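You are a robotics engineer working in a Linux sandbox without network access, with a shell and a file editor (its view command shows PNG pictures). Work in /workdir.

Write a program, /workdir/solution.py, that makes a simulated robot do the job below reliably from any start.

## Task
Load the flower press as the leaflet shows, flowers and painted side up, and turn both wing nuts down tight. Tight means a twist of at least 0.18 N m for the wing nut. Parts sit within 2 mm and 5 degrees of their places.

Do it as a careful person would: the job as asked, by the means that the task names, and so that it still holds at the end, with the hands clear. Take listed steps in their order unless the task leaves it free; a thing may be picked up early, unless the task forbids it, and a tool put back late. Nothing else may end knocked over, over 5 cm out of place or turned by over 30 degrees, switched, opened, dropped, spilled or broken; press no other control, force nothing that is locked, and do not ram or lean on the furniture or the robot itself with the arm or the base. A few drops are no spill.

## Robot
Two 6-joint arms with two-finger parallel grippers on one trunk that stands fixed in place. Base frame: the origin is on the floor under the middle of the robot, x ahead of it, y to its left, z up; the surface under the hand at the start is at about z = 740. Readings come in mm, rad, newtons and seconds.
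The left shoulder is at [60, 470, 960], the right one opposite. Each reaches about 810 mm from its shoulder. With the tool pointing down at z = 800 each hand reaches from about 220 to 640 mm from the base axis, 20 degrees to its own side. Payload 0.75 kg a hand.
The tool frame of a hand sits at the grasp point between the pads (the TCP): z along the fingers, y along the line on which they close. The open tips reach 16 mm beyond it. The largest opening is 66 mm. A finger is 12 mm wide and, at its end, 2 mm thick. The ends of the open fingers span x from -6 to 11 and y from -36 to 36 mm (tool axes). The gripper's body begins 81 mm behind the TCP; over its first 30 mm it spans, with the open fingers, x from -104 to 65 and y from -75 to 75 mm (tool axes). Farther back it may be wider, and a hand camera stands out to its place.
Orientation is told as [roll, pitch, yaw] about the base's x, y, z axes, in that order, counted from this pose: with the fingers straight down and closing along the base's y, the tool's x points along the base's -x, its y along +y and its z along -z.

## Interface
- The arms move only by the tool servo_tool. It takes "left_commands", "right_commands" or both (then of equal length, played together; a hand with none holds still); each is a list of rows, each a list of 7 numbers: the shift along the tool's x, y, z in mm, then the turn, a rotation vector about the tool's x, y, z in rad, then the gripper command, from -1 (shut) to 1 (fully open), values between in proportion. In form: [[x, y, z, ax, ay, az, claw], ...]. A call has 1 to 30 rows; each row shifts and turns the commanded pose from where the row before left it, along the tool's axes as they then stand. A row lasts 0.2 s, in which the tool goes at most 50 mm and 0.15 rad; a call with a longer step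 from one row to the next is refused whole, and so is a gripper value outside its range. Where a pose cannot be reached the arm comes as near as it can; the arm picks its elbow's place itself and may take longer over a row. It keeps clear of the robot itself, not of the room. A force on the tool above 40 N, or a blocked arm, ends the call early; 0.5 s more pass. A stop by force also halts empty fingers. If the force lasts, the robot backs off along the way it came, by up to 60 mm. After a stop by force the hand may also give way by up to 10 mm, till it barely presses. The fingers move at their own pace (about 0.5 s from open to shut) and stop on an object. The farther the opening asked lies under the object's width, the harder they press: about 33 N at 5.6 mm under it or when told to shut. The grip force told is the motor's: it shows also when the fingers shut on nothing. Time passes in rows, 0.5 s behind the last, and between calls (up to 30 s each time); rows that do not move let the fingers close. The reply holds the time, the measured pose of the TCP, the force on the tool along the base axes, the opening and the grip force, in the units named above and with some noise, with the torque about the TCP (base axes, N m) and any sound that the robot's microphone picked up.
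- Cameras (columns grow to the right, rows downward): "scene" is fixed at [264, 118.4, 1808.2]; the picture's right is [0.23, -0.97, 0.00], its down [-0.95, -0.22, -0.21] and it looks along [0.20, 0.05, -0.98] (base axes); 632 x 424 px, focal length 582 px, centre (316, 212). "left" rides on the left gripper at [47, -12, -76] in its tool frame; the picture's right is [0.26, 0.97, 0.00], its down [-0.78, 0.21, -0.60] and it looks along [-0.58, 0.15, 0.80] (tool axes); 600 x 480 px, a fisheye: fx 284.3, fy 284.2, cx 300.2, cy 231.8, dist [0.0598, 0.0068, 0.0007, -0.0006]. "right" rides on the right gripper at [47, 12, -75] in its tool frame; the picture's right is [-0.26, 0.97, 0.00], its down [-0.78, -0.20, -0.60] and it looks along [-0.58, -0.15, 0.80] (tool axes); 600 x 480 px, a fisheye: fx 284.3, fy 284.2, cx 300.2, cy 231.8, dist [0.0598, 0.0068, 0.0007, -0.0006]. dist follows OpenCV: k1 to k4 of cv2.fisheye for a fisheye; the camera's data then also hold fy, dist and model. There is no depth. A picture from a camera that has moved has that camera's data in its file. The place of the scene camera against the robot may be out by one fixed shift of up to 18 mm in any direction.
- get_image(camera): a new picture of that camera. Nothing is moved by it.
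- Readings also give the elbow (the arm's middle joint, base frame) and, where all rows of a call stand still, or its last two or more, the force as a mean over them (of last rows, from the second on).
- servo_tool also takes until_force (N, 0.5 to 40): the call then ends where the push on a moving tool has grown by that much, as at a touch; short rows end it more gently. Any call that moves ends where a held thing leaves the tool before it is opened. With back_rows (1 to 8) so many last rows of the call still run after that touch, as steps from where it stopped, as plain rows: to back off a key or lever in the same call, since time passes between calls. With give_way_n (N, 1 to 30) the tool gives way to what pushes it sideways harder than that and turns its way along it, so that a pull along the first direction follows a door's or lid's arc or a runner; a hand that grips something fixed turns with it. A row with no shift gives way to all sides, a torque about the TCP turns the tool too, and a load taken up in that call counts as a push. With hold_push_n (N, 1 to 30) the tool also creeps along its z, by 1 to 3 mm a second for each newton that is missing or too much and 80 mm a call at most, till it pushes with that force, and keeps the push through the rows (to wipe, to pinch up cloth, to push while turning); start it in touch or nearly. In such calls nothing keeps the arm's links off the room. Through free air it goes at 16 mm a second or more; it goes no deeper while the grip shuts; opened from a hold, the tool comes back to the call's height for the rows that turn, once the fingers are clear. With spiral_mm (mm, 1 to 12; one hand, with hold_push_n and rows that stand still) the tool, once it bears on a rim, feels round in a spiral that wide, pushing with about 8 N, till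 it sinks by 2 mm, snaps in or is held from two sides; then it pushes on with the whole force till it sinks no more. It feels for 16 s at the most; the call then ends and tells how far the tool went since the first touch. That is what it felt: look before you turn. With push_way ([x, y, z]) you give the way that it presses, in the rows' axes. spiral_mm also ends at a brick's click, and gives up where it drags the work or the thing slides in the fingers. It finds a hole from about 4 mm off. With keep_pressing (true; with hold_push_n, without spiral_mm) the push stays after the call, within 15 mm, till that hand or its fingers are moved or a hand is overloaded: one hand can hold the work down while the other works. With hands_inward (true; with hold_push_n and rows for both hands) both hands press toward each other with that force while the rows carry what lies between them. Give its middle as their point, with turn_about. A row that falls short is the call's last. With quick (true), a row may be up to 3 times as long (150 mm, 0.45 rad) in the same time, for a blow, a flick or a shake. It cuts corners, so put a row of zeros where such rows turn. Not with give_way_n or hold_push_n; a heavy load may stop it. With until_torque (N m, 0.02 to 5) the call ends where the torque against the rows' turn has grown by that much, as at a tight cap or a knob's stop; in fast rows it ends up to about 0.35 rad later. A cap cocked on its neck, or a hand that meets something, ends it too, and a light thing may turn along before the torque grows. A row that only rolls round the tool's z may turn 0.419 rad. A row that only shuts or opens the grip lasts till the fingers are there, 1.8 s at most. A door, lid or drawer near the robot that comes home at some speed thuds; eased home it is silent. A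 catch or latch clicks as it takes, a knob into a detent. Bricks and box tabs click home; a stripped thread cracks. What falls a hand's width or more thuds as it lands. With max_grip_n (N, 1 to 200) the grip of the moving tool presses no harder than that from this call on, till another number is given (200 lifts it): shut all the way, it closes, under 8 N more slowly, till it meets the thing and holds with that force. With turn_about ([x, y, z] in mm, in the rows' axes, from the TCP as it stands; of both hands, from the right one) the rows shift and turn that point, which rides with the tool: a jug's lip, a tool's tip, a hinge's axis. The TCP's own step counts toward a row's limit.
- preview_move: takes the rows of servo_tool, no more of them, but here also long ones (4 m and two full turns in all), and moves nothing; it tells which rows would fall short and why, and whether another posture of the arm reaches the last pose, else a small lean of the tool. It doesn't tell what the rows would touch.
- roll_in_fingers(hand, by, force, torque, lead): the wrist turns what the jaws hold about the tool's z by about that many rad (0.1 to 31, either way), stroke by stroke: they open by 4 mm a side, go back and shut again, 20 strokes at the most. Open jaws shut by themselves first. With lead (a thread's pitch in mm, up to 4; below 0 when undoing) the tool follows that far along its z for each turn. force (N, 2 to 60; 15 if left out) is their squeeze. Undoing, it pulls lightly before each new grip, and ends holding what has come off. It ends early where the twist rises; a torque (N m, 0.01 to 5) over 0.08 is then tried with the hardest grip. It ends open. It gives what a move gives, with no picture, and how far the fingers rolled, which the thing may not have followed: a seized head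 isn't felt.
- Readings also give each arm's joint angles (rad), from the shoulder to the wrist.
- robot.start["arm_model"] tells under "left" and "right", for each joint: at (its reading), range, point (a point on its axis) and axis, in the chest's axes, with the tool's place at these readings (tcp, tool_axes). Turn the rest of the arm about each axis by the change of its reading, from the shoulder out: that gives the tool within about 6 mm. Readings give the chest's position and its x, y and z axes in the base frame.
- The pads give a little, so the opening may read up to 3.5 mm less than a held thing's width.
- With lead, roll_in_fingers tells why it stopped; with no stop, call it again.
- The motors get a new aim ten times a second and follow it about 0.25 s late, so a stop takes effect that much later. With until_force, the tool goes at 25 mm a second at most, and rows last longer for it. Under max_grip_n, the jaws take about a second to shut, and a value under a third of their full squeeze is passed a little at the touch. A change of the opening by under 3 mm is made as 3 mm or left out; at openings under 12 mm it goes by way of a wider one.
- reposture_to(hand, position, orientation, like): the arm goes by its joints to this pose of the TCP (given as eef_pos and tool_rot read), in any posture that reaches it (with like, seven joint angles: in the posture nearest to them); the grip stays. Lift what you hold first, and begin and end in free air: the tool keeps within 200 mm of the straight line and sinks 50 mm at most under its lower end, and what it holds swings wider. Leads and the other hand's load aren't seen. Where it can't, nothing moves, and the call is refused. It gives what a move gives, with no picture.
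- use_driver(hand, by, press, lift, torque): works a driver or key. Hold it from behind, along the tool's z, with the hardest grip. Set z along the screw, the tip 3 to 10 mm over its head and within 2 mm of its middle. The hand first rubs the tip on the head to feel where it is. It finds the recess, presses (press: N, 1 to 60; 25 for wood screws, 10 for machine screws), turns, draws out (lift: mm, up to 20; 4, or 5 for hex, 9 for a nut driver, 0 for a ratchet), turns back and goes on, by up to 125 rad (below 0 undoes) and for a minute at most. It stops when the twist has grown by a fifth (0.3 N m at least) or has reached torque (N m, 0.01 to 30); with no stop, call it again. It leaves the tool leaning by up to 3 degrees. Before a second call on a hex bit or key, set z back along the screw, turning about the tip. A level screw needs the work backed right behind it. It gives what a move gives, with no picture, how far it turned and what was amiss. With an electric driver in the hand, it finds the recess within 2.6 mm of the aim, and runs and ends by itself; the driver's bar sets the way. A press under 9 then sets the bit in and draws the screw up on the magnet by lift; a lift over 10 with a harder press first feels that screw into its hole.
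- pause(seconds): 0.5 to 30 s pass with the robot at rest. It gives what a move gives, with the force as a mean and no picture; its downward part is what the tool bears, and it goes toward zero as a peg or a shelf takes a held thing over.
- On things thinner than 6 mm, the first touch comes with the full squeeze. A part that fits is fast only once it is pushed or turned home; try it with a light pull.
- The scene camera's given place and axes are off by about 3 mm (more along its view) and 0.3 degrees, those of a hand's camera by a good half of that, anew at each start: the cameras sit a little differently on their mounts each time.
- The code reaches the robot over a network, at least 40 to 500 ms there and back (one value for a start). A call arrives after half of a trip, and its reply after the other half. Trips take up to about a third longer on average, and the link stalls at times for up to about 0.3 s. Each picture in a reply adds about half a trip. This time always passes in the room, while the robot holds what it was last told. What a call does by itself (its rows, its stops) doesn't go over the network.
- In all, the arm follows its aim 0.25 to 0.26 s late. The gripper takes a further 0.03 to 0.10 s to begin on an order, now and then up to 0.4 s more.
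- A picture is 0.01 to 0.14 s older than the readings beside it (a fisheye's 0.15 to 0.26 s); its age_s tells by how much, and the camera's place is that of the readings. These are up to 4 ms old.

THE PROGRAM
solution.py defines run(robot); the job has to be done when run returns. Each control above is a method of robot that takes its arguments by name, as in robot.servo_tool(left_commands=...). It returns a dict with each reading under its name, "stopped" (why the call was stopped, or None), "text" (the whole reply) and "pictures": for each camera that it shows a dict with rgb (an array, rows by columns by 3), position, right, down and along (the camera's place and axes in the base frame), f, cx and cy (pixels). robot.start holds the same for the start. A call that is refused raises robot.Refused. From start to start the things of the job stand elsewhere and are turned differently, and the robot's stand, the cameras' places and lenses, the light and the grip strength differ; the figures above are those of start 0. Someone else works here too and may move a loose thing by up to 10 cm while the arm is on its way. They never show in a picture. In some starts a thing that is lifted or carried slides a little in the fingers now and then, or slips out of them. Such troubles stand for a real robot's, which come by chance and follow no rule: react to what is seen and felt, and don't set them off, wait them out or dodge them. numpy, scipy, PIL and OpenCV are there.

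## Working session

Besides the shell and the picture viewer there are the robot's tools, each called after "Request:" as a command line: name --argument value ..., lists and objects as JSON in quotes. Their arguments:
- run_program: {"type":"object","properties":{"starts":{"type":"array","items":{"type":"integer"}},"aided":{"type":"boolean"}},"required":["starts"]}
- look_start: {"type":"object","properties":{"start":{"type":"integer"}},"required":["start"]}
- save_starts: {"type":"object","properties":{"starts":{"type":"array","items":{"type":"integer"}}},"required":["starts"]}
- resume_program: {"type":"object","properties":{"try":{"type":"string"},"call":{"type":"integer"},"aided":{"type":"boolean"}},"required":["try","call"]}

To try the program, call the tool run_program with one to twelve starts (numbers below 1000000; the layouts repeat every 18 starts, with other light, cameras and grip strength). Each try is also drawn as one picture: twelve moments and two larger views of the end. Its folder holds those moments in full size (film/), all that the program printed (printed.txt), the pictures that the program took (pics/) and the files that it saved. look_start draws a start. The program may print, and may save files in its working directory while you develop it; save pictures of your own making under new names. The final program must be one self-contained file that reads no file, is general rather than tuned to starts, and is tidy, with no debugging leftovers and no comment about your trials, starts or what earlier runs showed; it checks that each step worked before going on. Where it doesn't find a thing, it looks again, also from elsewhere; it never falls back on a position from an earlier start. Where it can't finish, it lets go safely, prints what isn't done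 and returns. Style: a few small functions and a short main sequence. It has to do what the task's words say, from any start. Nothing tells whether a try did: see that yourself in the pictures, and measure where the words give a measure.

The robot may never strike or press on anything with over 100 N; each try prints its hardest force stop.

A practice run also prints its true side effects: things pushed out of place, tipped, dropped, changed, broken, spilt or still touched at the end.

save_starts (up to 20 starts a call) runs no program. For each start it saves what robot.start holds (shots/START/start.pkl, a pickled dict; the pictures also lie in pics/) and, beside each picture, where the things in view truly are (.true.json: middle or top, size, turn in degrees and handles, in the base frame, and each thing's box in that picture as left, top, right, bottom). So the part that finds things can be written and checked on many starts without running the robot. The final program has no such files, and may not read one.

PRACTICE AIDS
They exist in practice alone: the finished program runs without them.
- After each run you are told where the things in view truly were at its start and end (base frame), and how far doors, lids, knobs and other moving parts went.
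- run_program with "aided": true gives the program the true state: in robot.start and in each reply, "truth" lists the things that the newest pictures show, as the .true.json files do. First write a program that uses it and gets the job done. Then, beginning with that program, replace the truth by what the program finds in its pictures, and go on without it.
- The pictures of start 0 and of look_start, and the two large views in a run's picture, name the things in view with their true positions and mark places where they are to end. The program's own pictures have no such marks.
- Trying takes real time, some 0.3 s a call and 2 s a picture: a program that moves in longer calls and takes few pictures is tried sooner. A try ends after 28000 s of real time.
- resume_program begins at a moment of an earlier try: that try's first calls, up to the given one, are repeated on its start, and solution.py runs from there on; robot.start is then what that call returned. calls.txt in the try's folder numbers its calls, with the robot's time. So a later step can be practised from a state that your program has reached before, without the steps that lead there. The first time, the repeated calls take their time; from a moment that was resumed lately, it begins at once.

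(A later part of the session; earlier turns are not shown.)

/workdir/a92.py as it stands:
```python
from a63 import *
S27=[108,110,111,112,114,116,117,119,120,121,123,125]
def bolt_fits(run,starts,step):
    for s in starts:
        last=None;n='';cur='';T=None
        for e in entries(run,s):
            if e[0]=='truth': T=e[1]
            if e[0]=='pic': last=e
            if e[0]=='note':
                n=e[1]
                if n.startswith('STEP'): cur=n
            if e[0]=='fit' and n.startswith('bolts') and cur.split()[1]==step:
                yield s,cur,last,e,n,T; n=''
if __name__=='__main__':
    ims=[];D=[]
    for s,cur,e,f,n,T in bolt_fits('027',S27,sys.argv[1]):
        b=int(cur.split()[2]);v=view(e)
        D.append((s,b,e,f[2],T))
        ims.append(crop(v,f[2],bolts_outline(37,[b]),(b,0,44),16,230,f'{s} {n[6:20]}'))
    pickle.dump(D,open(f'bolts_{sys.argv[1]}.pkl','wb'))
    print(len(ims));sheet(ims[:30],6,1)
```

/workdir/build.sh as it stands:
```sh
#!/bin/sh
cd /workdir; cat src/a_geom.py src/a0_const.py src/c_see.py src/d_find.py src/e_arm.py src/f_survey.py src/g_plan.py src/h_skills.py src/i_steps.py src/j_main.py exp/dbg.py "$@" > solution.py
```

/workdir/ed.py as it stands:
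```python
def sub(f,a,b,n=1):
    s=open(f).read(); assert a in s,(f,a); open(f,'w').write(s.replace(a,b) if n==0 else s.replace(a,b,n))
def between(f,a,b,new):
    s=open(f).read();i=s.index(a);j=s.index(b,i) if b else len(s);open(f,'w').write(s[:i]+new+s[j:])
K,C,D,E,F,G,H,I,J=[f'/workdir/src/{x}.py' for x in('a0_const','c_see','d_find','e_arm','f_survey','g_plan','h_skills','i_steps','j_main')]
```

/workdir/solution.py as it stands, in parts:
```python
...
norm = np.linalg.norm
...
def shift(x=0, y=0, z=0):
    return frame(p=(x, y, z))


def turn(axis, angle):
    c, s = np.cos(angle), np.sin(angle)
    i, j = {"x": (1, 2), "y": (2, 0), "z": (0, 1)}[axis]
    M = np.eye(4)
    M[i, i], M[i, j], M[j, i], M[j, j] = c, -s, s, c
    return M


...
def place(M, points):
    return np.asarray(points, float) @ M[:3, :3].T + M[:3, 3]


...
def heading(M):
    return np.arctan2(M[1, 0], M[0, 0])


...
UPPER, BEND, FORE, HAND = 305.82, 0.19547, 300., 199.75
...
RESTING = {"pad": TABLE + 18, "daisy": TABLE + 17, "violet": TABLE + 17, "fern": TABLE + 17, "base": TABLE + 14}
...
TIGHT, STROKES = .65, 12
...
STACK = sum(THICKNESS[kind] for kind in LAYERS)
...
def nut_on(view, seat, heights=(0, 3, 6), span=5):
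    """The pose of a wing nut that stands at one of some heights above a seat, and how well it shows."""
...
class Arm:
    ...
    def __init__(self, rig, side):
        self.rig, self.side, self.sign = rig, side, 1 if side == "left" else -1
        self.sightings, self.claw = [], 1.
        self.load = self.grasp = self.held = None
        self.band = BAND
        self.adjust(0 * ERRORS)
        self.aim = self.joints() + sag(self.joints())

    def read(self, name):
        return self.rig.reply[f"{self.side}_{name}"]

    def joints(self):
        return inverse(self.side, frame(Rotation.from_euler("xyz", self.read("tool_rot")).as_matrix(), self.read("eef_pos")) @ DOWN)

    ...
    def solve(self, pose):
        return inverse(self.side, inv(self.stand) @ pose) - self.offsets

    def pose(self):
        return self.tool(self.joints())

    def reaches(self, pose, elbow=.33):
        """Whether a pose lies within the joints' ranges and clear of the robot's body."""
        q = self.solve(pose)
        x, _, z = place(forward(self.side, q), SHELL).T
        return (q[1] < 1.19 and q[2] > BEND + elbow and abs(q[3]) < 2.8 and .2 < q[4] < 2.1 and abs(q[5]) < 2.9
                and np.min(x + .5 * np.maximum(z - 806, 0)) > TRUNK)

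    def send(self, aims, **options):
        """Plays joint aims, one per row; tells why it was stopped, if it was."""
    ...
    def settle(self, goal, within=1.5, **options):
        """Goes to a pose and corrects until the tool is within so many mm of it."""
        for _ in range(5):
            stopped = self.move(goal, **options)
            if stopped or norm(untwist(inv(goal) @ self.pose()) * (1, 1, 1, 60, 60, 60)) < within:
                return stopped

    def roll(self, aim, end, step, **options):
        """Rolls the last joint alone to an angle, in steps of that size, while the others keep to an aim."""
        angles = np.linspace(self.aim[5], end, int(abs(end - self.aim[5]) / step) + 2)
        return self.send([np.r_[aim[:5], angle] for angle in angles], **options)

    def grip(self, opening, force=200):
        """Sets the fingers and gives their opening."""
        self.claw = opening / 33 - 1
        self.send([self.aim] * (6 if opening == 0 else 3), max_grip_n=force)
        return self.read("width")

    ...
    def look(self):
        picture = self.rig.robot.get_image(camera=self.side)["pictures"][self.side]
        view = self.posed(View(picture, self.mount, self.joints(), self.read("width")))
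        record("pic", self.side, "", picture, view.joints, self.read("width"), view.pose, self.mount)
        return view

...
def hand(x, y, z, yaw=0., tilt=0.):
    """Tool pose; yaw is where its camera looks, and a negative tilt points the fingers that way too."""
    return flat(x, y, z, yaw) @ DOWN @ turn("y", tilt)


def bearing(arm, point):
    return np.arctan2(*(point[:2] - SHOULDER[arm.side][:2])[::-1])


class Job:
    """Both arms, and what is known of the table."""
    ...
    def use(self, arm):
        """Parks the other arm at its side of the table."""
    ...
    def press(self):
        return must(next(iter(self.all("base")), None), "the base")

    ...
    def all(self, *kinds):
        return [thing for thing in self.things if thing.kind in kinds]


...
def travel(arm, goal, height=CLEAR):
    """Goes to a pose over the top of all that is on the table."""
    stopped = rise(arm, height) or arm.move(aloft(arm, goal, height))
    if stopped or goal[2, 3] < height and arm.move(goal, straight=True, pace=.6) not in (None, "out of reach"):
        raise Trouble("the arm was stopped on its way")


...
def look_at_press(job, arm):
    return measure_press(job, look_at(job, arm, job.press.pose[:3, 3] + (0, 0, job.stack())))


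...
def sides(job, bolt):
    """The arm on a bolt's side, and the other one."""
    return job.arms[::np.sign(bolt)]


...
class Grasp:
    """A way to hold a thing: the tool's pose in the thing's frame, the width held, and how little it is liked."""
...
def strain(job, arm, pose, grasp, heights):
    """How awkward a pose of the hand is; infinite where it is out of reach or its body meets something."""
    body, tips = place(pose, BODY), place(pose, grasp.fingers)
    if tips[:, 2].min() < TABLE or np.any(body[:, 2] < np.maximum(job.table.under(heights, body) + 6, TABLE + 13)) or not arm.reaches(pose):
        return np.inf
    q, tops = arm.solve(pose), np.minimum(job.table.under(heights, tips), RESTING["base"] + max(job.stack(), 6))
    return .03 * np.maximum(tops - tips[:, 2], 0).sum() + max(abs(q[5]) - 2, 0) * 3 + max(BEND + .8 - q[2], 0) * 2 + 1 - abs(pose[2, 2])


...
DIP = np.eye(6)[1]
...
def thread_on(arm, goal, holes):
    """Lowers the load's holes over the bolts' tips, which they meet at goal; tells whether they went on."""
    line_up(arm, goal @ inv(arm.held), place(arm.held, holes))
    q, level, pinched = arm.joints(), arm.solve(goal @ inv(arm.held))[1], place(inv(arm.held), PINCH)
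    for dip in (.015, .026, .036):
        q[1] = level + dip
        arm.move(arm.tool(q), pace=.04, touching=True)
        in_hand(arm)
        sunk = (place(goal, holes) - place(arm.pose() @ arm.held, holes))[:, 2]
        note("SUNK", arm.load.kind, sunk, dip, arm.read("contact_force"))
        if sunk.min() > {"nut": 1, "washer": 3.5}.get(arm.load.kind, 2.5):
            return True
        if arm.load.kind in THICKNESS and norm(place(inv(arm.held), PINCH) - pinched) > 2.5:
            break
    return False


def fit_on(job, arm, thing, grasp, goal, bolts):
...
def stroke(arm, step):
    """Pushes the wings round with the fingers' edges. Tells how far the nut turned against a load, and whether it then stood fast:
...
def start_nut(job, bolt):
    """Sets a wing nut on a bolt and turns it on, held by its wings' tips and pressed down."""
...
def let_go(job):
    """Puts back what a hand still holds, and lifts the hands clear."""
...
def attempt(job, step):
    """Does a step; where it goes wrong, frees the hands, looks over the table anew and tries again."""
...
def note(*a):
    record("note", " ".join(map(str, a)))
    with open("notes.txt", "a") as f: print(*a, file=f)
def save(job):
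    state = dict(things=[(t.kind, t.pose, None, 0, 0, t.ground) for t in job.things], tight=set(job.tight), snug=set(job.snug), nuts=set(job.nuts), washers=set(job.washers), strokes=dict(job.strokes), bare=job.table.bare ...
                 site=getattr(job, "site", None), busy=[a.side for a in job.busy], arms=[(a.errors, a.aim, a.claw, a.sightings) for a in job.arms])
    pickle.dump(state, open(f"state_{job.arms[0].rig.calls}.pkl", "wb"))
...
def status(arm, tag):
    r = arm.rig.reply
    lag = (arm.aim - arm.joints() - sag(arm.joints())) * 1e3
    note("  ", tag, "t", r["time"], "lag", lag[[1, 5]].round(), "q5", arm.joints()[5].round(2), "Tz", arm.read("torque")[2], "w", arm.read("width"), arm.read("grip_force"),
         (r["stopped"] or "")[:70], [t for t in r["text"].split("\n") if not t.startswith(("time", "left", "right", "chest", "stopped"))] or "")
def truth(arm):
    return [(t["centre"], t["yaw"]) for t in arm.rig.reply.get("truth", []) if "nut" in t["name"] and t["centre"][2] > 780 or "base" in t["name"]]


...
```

View /workdir/out.png

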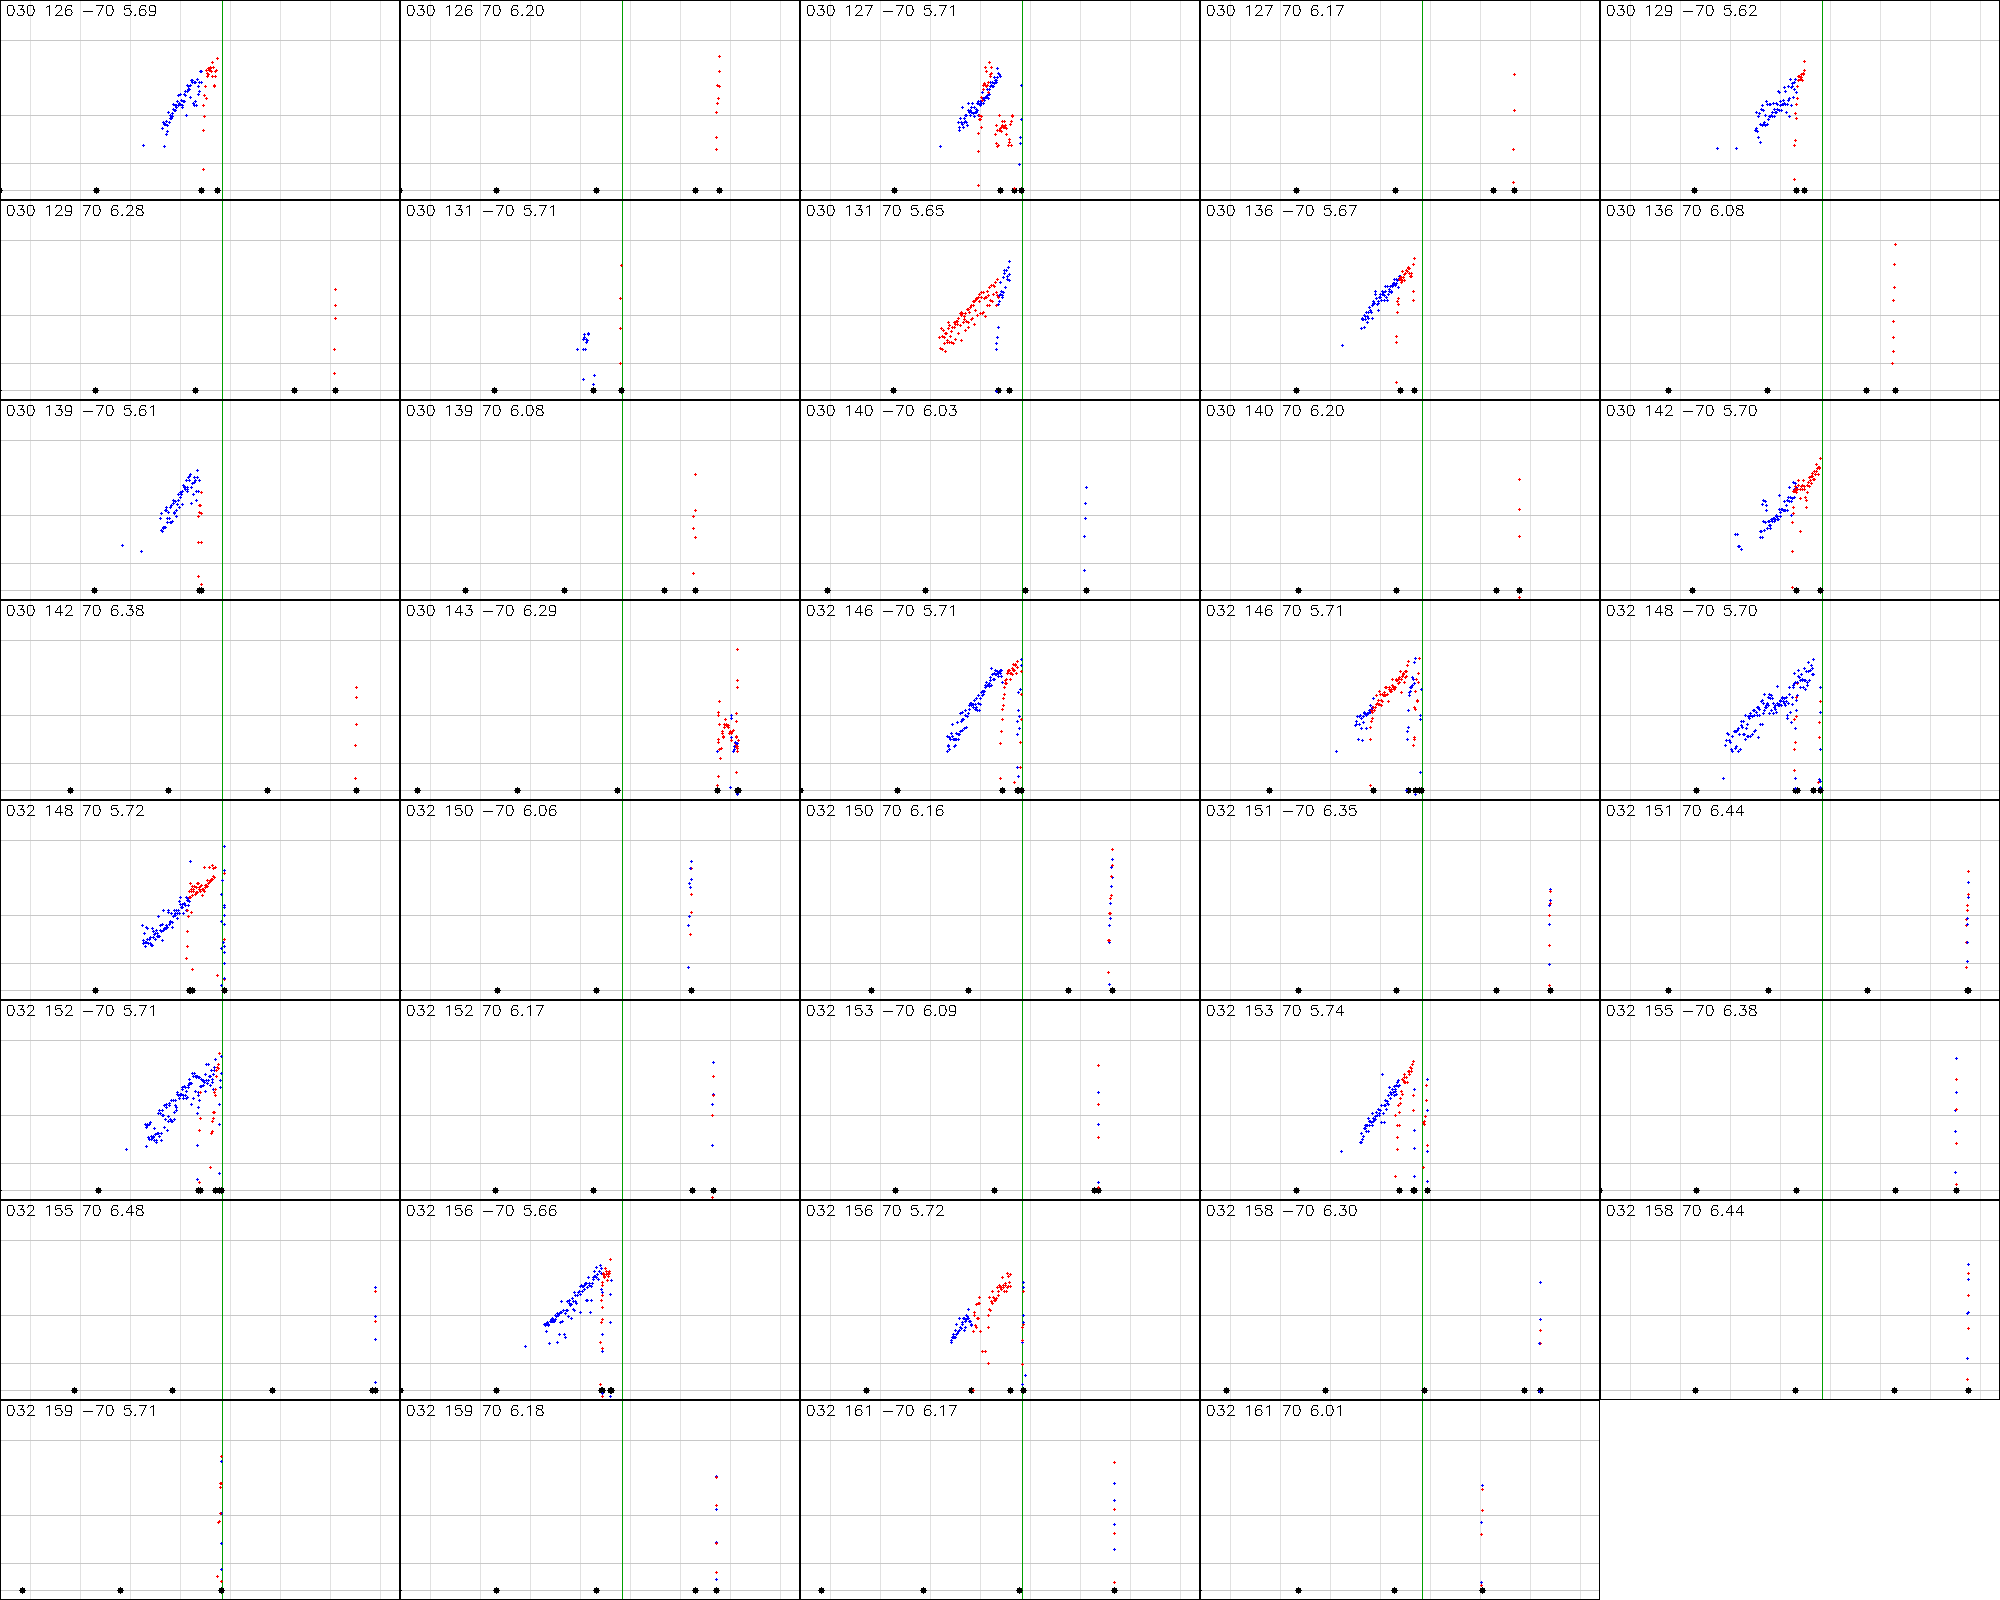

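```bash
cd /workdir && cat > e3.py <<'EOF'
from ed import *
sub(E,"return (q[1] < 1.19 and q[2] > BEND + elbow and","return (q[1] < 1.19 and BEND + elbow < q[2] < 2.56 and")
sub(E,"self.sightings, self.claw = [], 1.","self.sightings, self.barred, self.claw = [], [], 1.")
sub(E,"""                self.aim = self.joints()
                return stopped or "out of reach"
""","""                self.aim = self.joints()
                self.barred += [] if stopped else aims[-1:]
                return stopped or "out of reach"
""")
sub(G,"""    return .03 * np.maximum(tops - tips[:, 2], 0).sum() + max(abs(q[5]) - 2, 0) * 3 + max(BEND + .8 - q[2], 0) * 2 + 1 - abs(pose[2, 2])
""","""    return (.03 * np.maximum(tops - tips[:, 2], 0).sum() + max(abs(q[5]) - 2, 0) * 3 + max(BEND + .8 - q[2], 0) * 2
            + 1 - abs(pose[2, 2]) + 2 * sum(norm(q - barred) < .3 for barred in arm.barred))
""")
sub(H,'''    """Lowers the load's holes over the bolts' tips, which they meet at goal; tells whether they went on."""''',
'''    """Lowers the load's holes over the bolts' tips, which they meet at goal; tells whether they may have gone on.

    A nut takes the thread after too short a way to tell, and must then not be drawn back: it is checked after its first turn.
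    """''')
sub(H,"""            break
    return False
""","""            break
    return arm.load.kind == "nut"
""")
EOF
python e3.py && cat > exp/bare.py <<'EOF'


def end_hold_low(arm, press):
    end = np.sign(press[1, 0]) * arm.sign
    poses = (press @ Grasp((75 * end, 0, -4), 54, 0, 90 + 90 * end, -tilt).pose for tilt in (42, 45, 38))
    return next((pose for pose in poses if arm.reaches(pose)), None)

def straddle2(job, arm, nut, height, near):
    view = arm.look()
    nut, shown = max((nut_on(view, shift(*nut[:2, 3], RESTING["base"] + STACK + 1), [z], 8) for z in (height, height + 2, height - 2)), key=lambda f: f[1])
    note("truth", truth(arm))
    across = (hand(*nut[:2, 3], RESTING["base"] + STACK + 21 + max(height, min(3, height + 3)), heading(nut) + quarter) for quarter in (-np.pi / 2, np.pi / 2))
    arm.settle(min(across, key=lambda pose: abs(arm.solve(pose)[5] - near)), 1.5, straight=True, pace=.6)
    return nut

def unstroke(arm):
    arm.grip(18)
    aim, count = arm.aim + .008 * DIP, 0
    while arm.aim[5] > -1.6 and count < 140:
        count += 1
        arm.roll(aim, arm.aim[5] - .02, .04)
        status(arm, "undo")
        if arm.read("torque")[2] < -1.0: break
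    arm.roll(aim, arm.joints()[5] + .3, .1)
    arm.grip(48)
    arm.roll(aim - .008 * DIP, -1.7, .4)

def body(robot):
    job = Job(robot)
    if not all(attempt(job, step) for step in (survey, clear_site, bring_base)): return
    bolt = -70
    note("STEP start_nut -70"); save(job)
    if not attempt(job, lambda job: job.nuts or start_nut(job, bolt)): return
    note("STEP tighten -70"); save(job)
    arm, other = sides(job, bolt)
    look_at_press(job, other)
    goal = end_hold_low(other, job.press.pose)
    other.grip(66); travel(other, goal @ shift(z=-25)); other.settle(goal, 1.5, straight=True, pace=.4)
    note("holder", other.grip(0)); other.send([other.aim + .015 * DIP] * 2)
    job.busy = [arm, other]
    over = place(job.press.pose, (bolt, 0, STACK + 52))
    arm.grip(48)
    travel(arm, hand(*over, bearing(arm, over) + 1.7))
    nut, stops, n = job.press.pose @ shift(bolt, 0, STACK + 2), 0, 0
    while n < 30 and stops < 2:
        nut = straddle2(job, arm, nut, (STROKES - n + stops) / 2, -1.1)
        n += 1
        turned, fast = stroke(arm, .04 if n > 9 else .14)
        stops += fast
        note("STROKE", n, round(turned, 2), fast)
    if stops:
        h = (STROKES - n + 1) / 2
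        nut = straddle2(job, arm, nut, h, 1.1)
        unstroke(arm)
        for _ in range(3):
            nut = straddle2(job, arm, nut, h, -1.1)
            note("STROKE again", stroke(arm, .04))
        nut = straddle2(job, arm, nut, h, -1.1)
    let_go(job)
    job.use(None)
EOF
./build.sh exp/bare.py && python -c "import ast;ast.parse(open('solution.py').read())"
```

```text
(no output)
```

Request:
run_program --starts '[146,155,152]' --aided true

```text
start 146: the program ran to its end; ended at 1772 s after 672 calls; force stops 0; side effects: none; picture: runs/033_start146/film.png
truly, at the start (base frame, mm): press base middle [603.0, 96.0, 771.0], turned -102.0 degrees; cardboard pad middle [559.0, 289.0, 756.0], turned -10.0 degrees; daisy blotter middle [587.0, -151.0, 755.0], turned 7.0 degrees; cardboard pad middle [601.0, -235.0, 756.0], turned 6.0 degrees; violet blotter middle [610.0, 539.0, 755.0], turned -10.0 degrees; cardboard pad middle [576.0, 372.0, 756.0], turned -11.0 degrees; fern blotter middle [574.0, -67.0, 755.0], turned 8.0 degrees; cardboard pad middle [593.0, 456.0, 756.0], turned -13.0 degrees; painted board middle [436.0, -380.0, 746.0], turned -94.0 degrees; washer middle [498.0, 137.0, 755.0], turned -109.0 degrees; washer middle [377.0, 124.0, 755.0], turned -73.0 degrees; wing nut middle [514.0, 12.0, 747.0], turned 146.0 degrees; wing nut middle [266.0, 186.0, 747.0], turned 174.0 degrees; washer rest middle [384.0, 103.0, 747.0], turned -73.0 degrees; washer rest middle [505.0, 158.0, 747.0], turned -109.0 degrees; drying rest middle [594.0, -192.0, 747.0], turned -81.0 degrees
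truly, at the end (base frame, mm): press base middle [308.0, -29.0, 771.0], turned -124.0 degrees; cardboard pad middle [559.0, 289.0, 756.0], turned -10.0 degrees; daisy blotter middle [587.0, -151.0, 755.0], turned 7.0 degrees; cardboard pad middle [601.0, -235.0, 756.0], turned 6.0 degrees; violet blotter middle [610.0, 539.0, 755.0], turned -10.0 degrees; cardboard pad middle [576.0, 372.0, 756.0], turned -11.0 degrees; fern blotter middle [574.0, -67.0, 755.0], turned 8.0 degrees; cardboard pad middle [593.0, 456.0, 756.0], turned -13.0 degrees; painted board middle [436.0, -380.0, 746.0], turned -94.0 degrees; washer middle [498.0, 137.0, 755.0], turned -109.0 degrees; washer middle [377.0, 124.0, 755.0], turned -73.0 degrees; wing nut middle [405.0, -134.0, 749.0], turned 113.0 degrees; wing nut middle [275.0, -122.0, 746.0], turned 145.0 degrees; drying rest middle [584.0, 414.0, 747.0], turned -102.0 degrees; washer rest middle [505.0, 158.0, 747.0], turned -109.0 degrees; washer rest middle [384.0, 103.0, 747.0], turned -73.0 degrees
Trouble: the press is not where it was.

start 155: the program ran to its end; ended at 1179 s after 502 calls; force stops 0; side effects: none; picture: runs/033_start155/film.png
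truly, at the start (base frame, mm): press base middle [329.0, 298.0, 771.0], turned -89.0 degrees; cardboard pad middle [561.0, 249.0, 756.0], turned 8.0 degrees; daisy blotter middle [546.0, -99.0, 755.0], turned -4.0 degrees; cardboard pad middle [543.0, -184.0, 756.0], turned -5.0 degrees; violet blotter middle [534.0, 503.0, 755.0], turned 8.0 degrees; cardboard pad middle [552.0, 334.0, 756.0], turned 7.0 degrees; fern blotter middle [549.0, -14.0, 755.0], turned -3.0 degrees; cardboard pad middle [543.0, 418.0, 756.0], turned 5.0 degrees; painted board middle [434.0, -308.0, 755.0], turned -6.0 degrees; washer middle [422.0, 236.0, 755.0], turned -73.0 degrees; washer middle [416.0, 89.0, 755.0], turned -91.0 degrees; wing nut middle [405.0, -62.0, 747.0], turned 21.0 degrees; wing nut middle [559.0, 54.0, 747.0], turned -173.0 degrees; washer rest middle [415.0, 257.0, 747.0], turned -73.0 degrees; drying rest middle [548.0, 375.0, 747.0], turned -84.0 degrees; washer rest middle [416.0, 67.0, 747.0], turned -91.0 degrees
truly, at the end (base frame, mm): press base middle [279.0, -5.0, 771.0], turned -98.0 degrees; cardboard pad middle [561.0, 249.0, 756.0], turned 8.0 degrees; daisy blotter middle [546.0, -99.0, 755.0], turned -4.0 degrees; cardboard pad middle [543.0, -184.0, 756.0], turned -5.0 degrees; violet blotter middle [534.0, 503.0, 755.0], turned 8.0 degrees; cardboard pad middle [552.0, 334.0, 756.0], turned 7.0 degrees; fern blotter middle [549.0, -14.0, 755.0], turned -3.0 degrees; cardboard pad middle [543.0, 418.0, 756.0], turned 5.0 degrees; painted board middle [434.0, -308.0, 755.0], turned -6.0 degrees; washer middle [422.0, 236.0, 755.0], turned -73.0 degrees; washer middle [416.0, 89.0, 755.0], turned -91.0 degrees; wing nut middle [270.0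, -75.0, 801.0], turned -75.0 degrees; wing nut middle [299.0, -140.0, 749.0], turned -1.0 degrees; drying rest middle [548.0, 375.0, 747.0], turned -84.0 degrees; washer rest middle [415.0, 257.0, 747.0], turned -73.0 degrees
Trouble: the nut is not where it was.

start 152: the program ran to its end; ended at 1063 s after 430 calls; force stops 0; side effects: none; picture: runs/033_start152/film.png
truly, at the start (base frame, mm): press base middle [551.0, -50.0, 771.0], turned -19.0 degrees; cardboard pad middle [539.0, 163.0, 756.0], turned -17.0 degrees; daisy blotter middle [506.0, -292.0, 755.0], turned -14.0 degrees; cardboard pad middle [488.0, -375.0, 756.0], turned -15.0 degrees; violet blotter middle [621.0, 405.0, 755.0], turned -17.0 degrees; cardboard pad middle [566.0, 244.0, 756.0], turned -18.0 degrees; fern blotter middle [524.0, -209.0, 755.0], turned -13.0 degrees; cardboard pad middle [594.0, 324.0, 756.0], turned -20.0 degrees; painted board middle [557.0, -536.0, 746.0], turned -90.0 degrees; washer middle [370.0, 47.0, 755.0], turned -114.0 degrees; washer middle [396.0, -44.0, 755.0], turned -99.0 degrees; wing nut middle [352.0, 212.0, 747.0], turned 122.0 degrees; wing nut middle [299.0, 102.0, 747.0], turned 69.0 degrees; washer rest middle [379.0, 67.0, 747.0], turned -114.0 degrees; washer rest middle [393.0, -65.0, 747.0], turned -99.0 degrees; drying rest middle [497.0, -333.0, 747.0], turned -102.0 degrees
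truly, at the end (base frame, mm): press base middle [275.0, -4.0, 771.0], turned -92.0 degrees; cardboard pad middle [539.0, 163.0, 756.0], turned -17.0 degrees; daisy blotter middle [506.0, -292.0, 755.0], turned -14.0 degrees; cardboard pad middle [488.0, -375.0, 756.0], turned -15.0 degrees; violet blotter middle [621.0, 405.0, 755.0], turned -17.0 degrees; cardboard pad middle [566.0, 244.0, 756.0], turned -18.0 degrees; fern blotter middle [524.0, -209.0, 755.0], turned -13.0 degrees; cardboard pad middle [594.0, 324.0, 756.0], turned -20.0 degrees; painted board middle [557.0, -536.0, 746.0], turned -90.0 degrees; washer middle [370.0, 47.0, 755.0], turned -114.0 degrees; washer middle [396.0, -44.0, 755.0], turned -99.0 degrees; wing nut middle [341.0, 209.0, 749.0], turned 137.0 degrees; wing nut middle [272.0, -74.0, 801.0], turned 106.0 degrees; drying rest middle [497.0, -333.0, 747.0], turned -102.0 degrees; drying rest middle [580.0, 284.0, 747.0], turned -109.0 degrees
```

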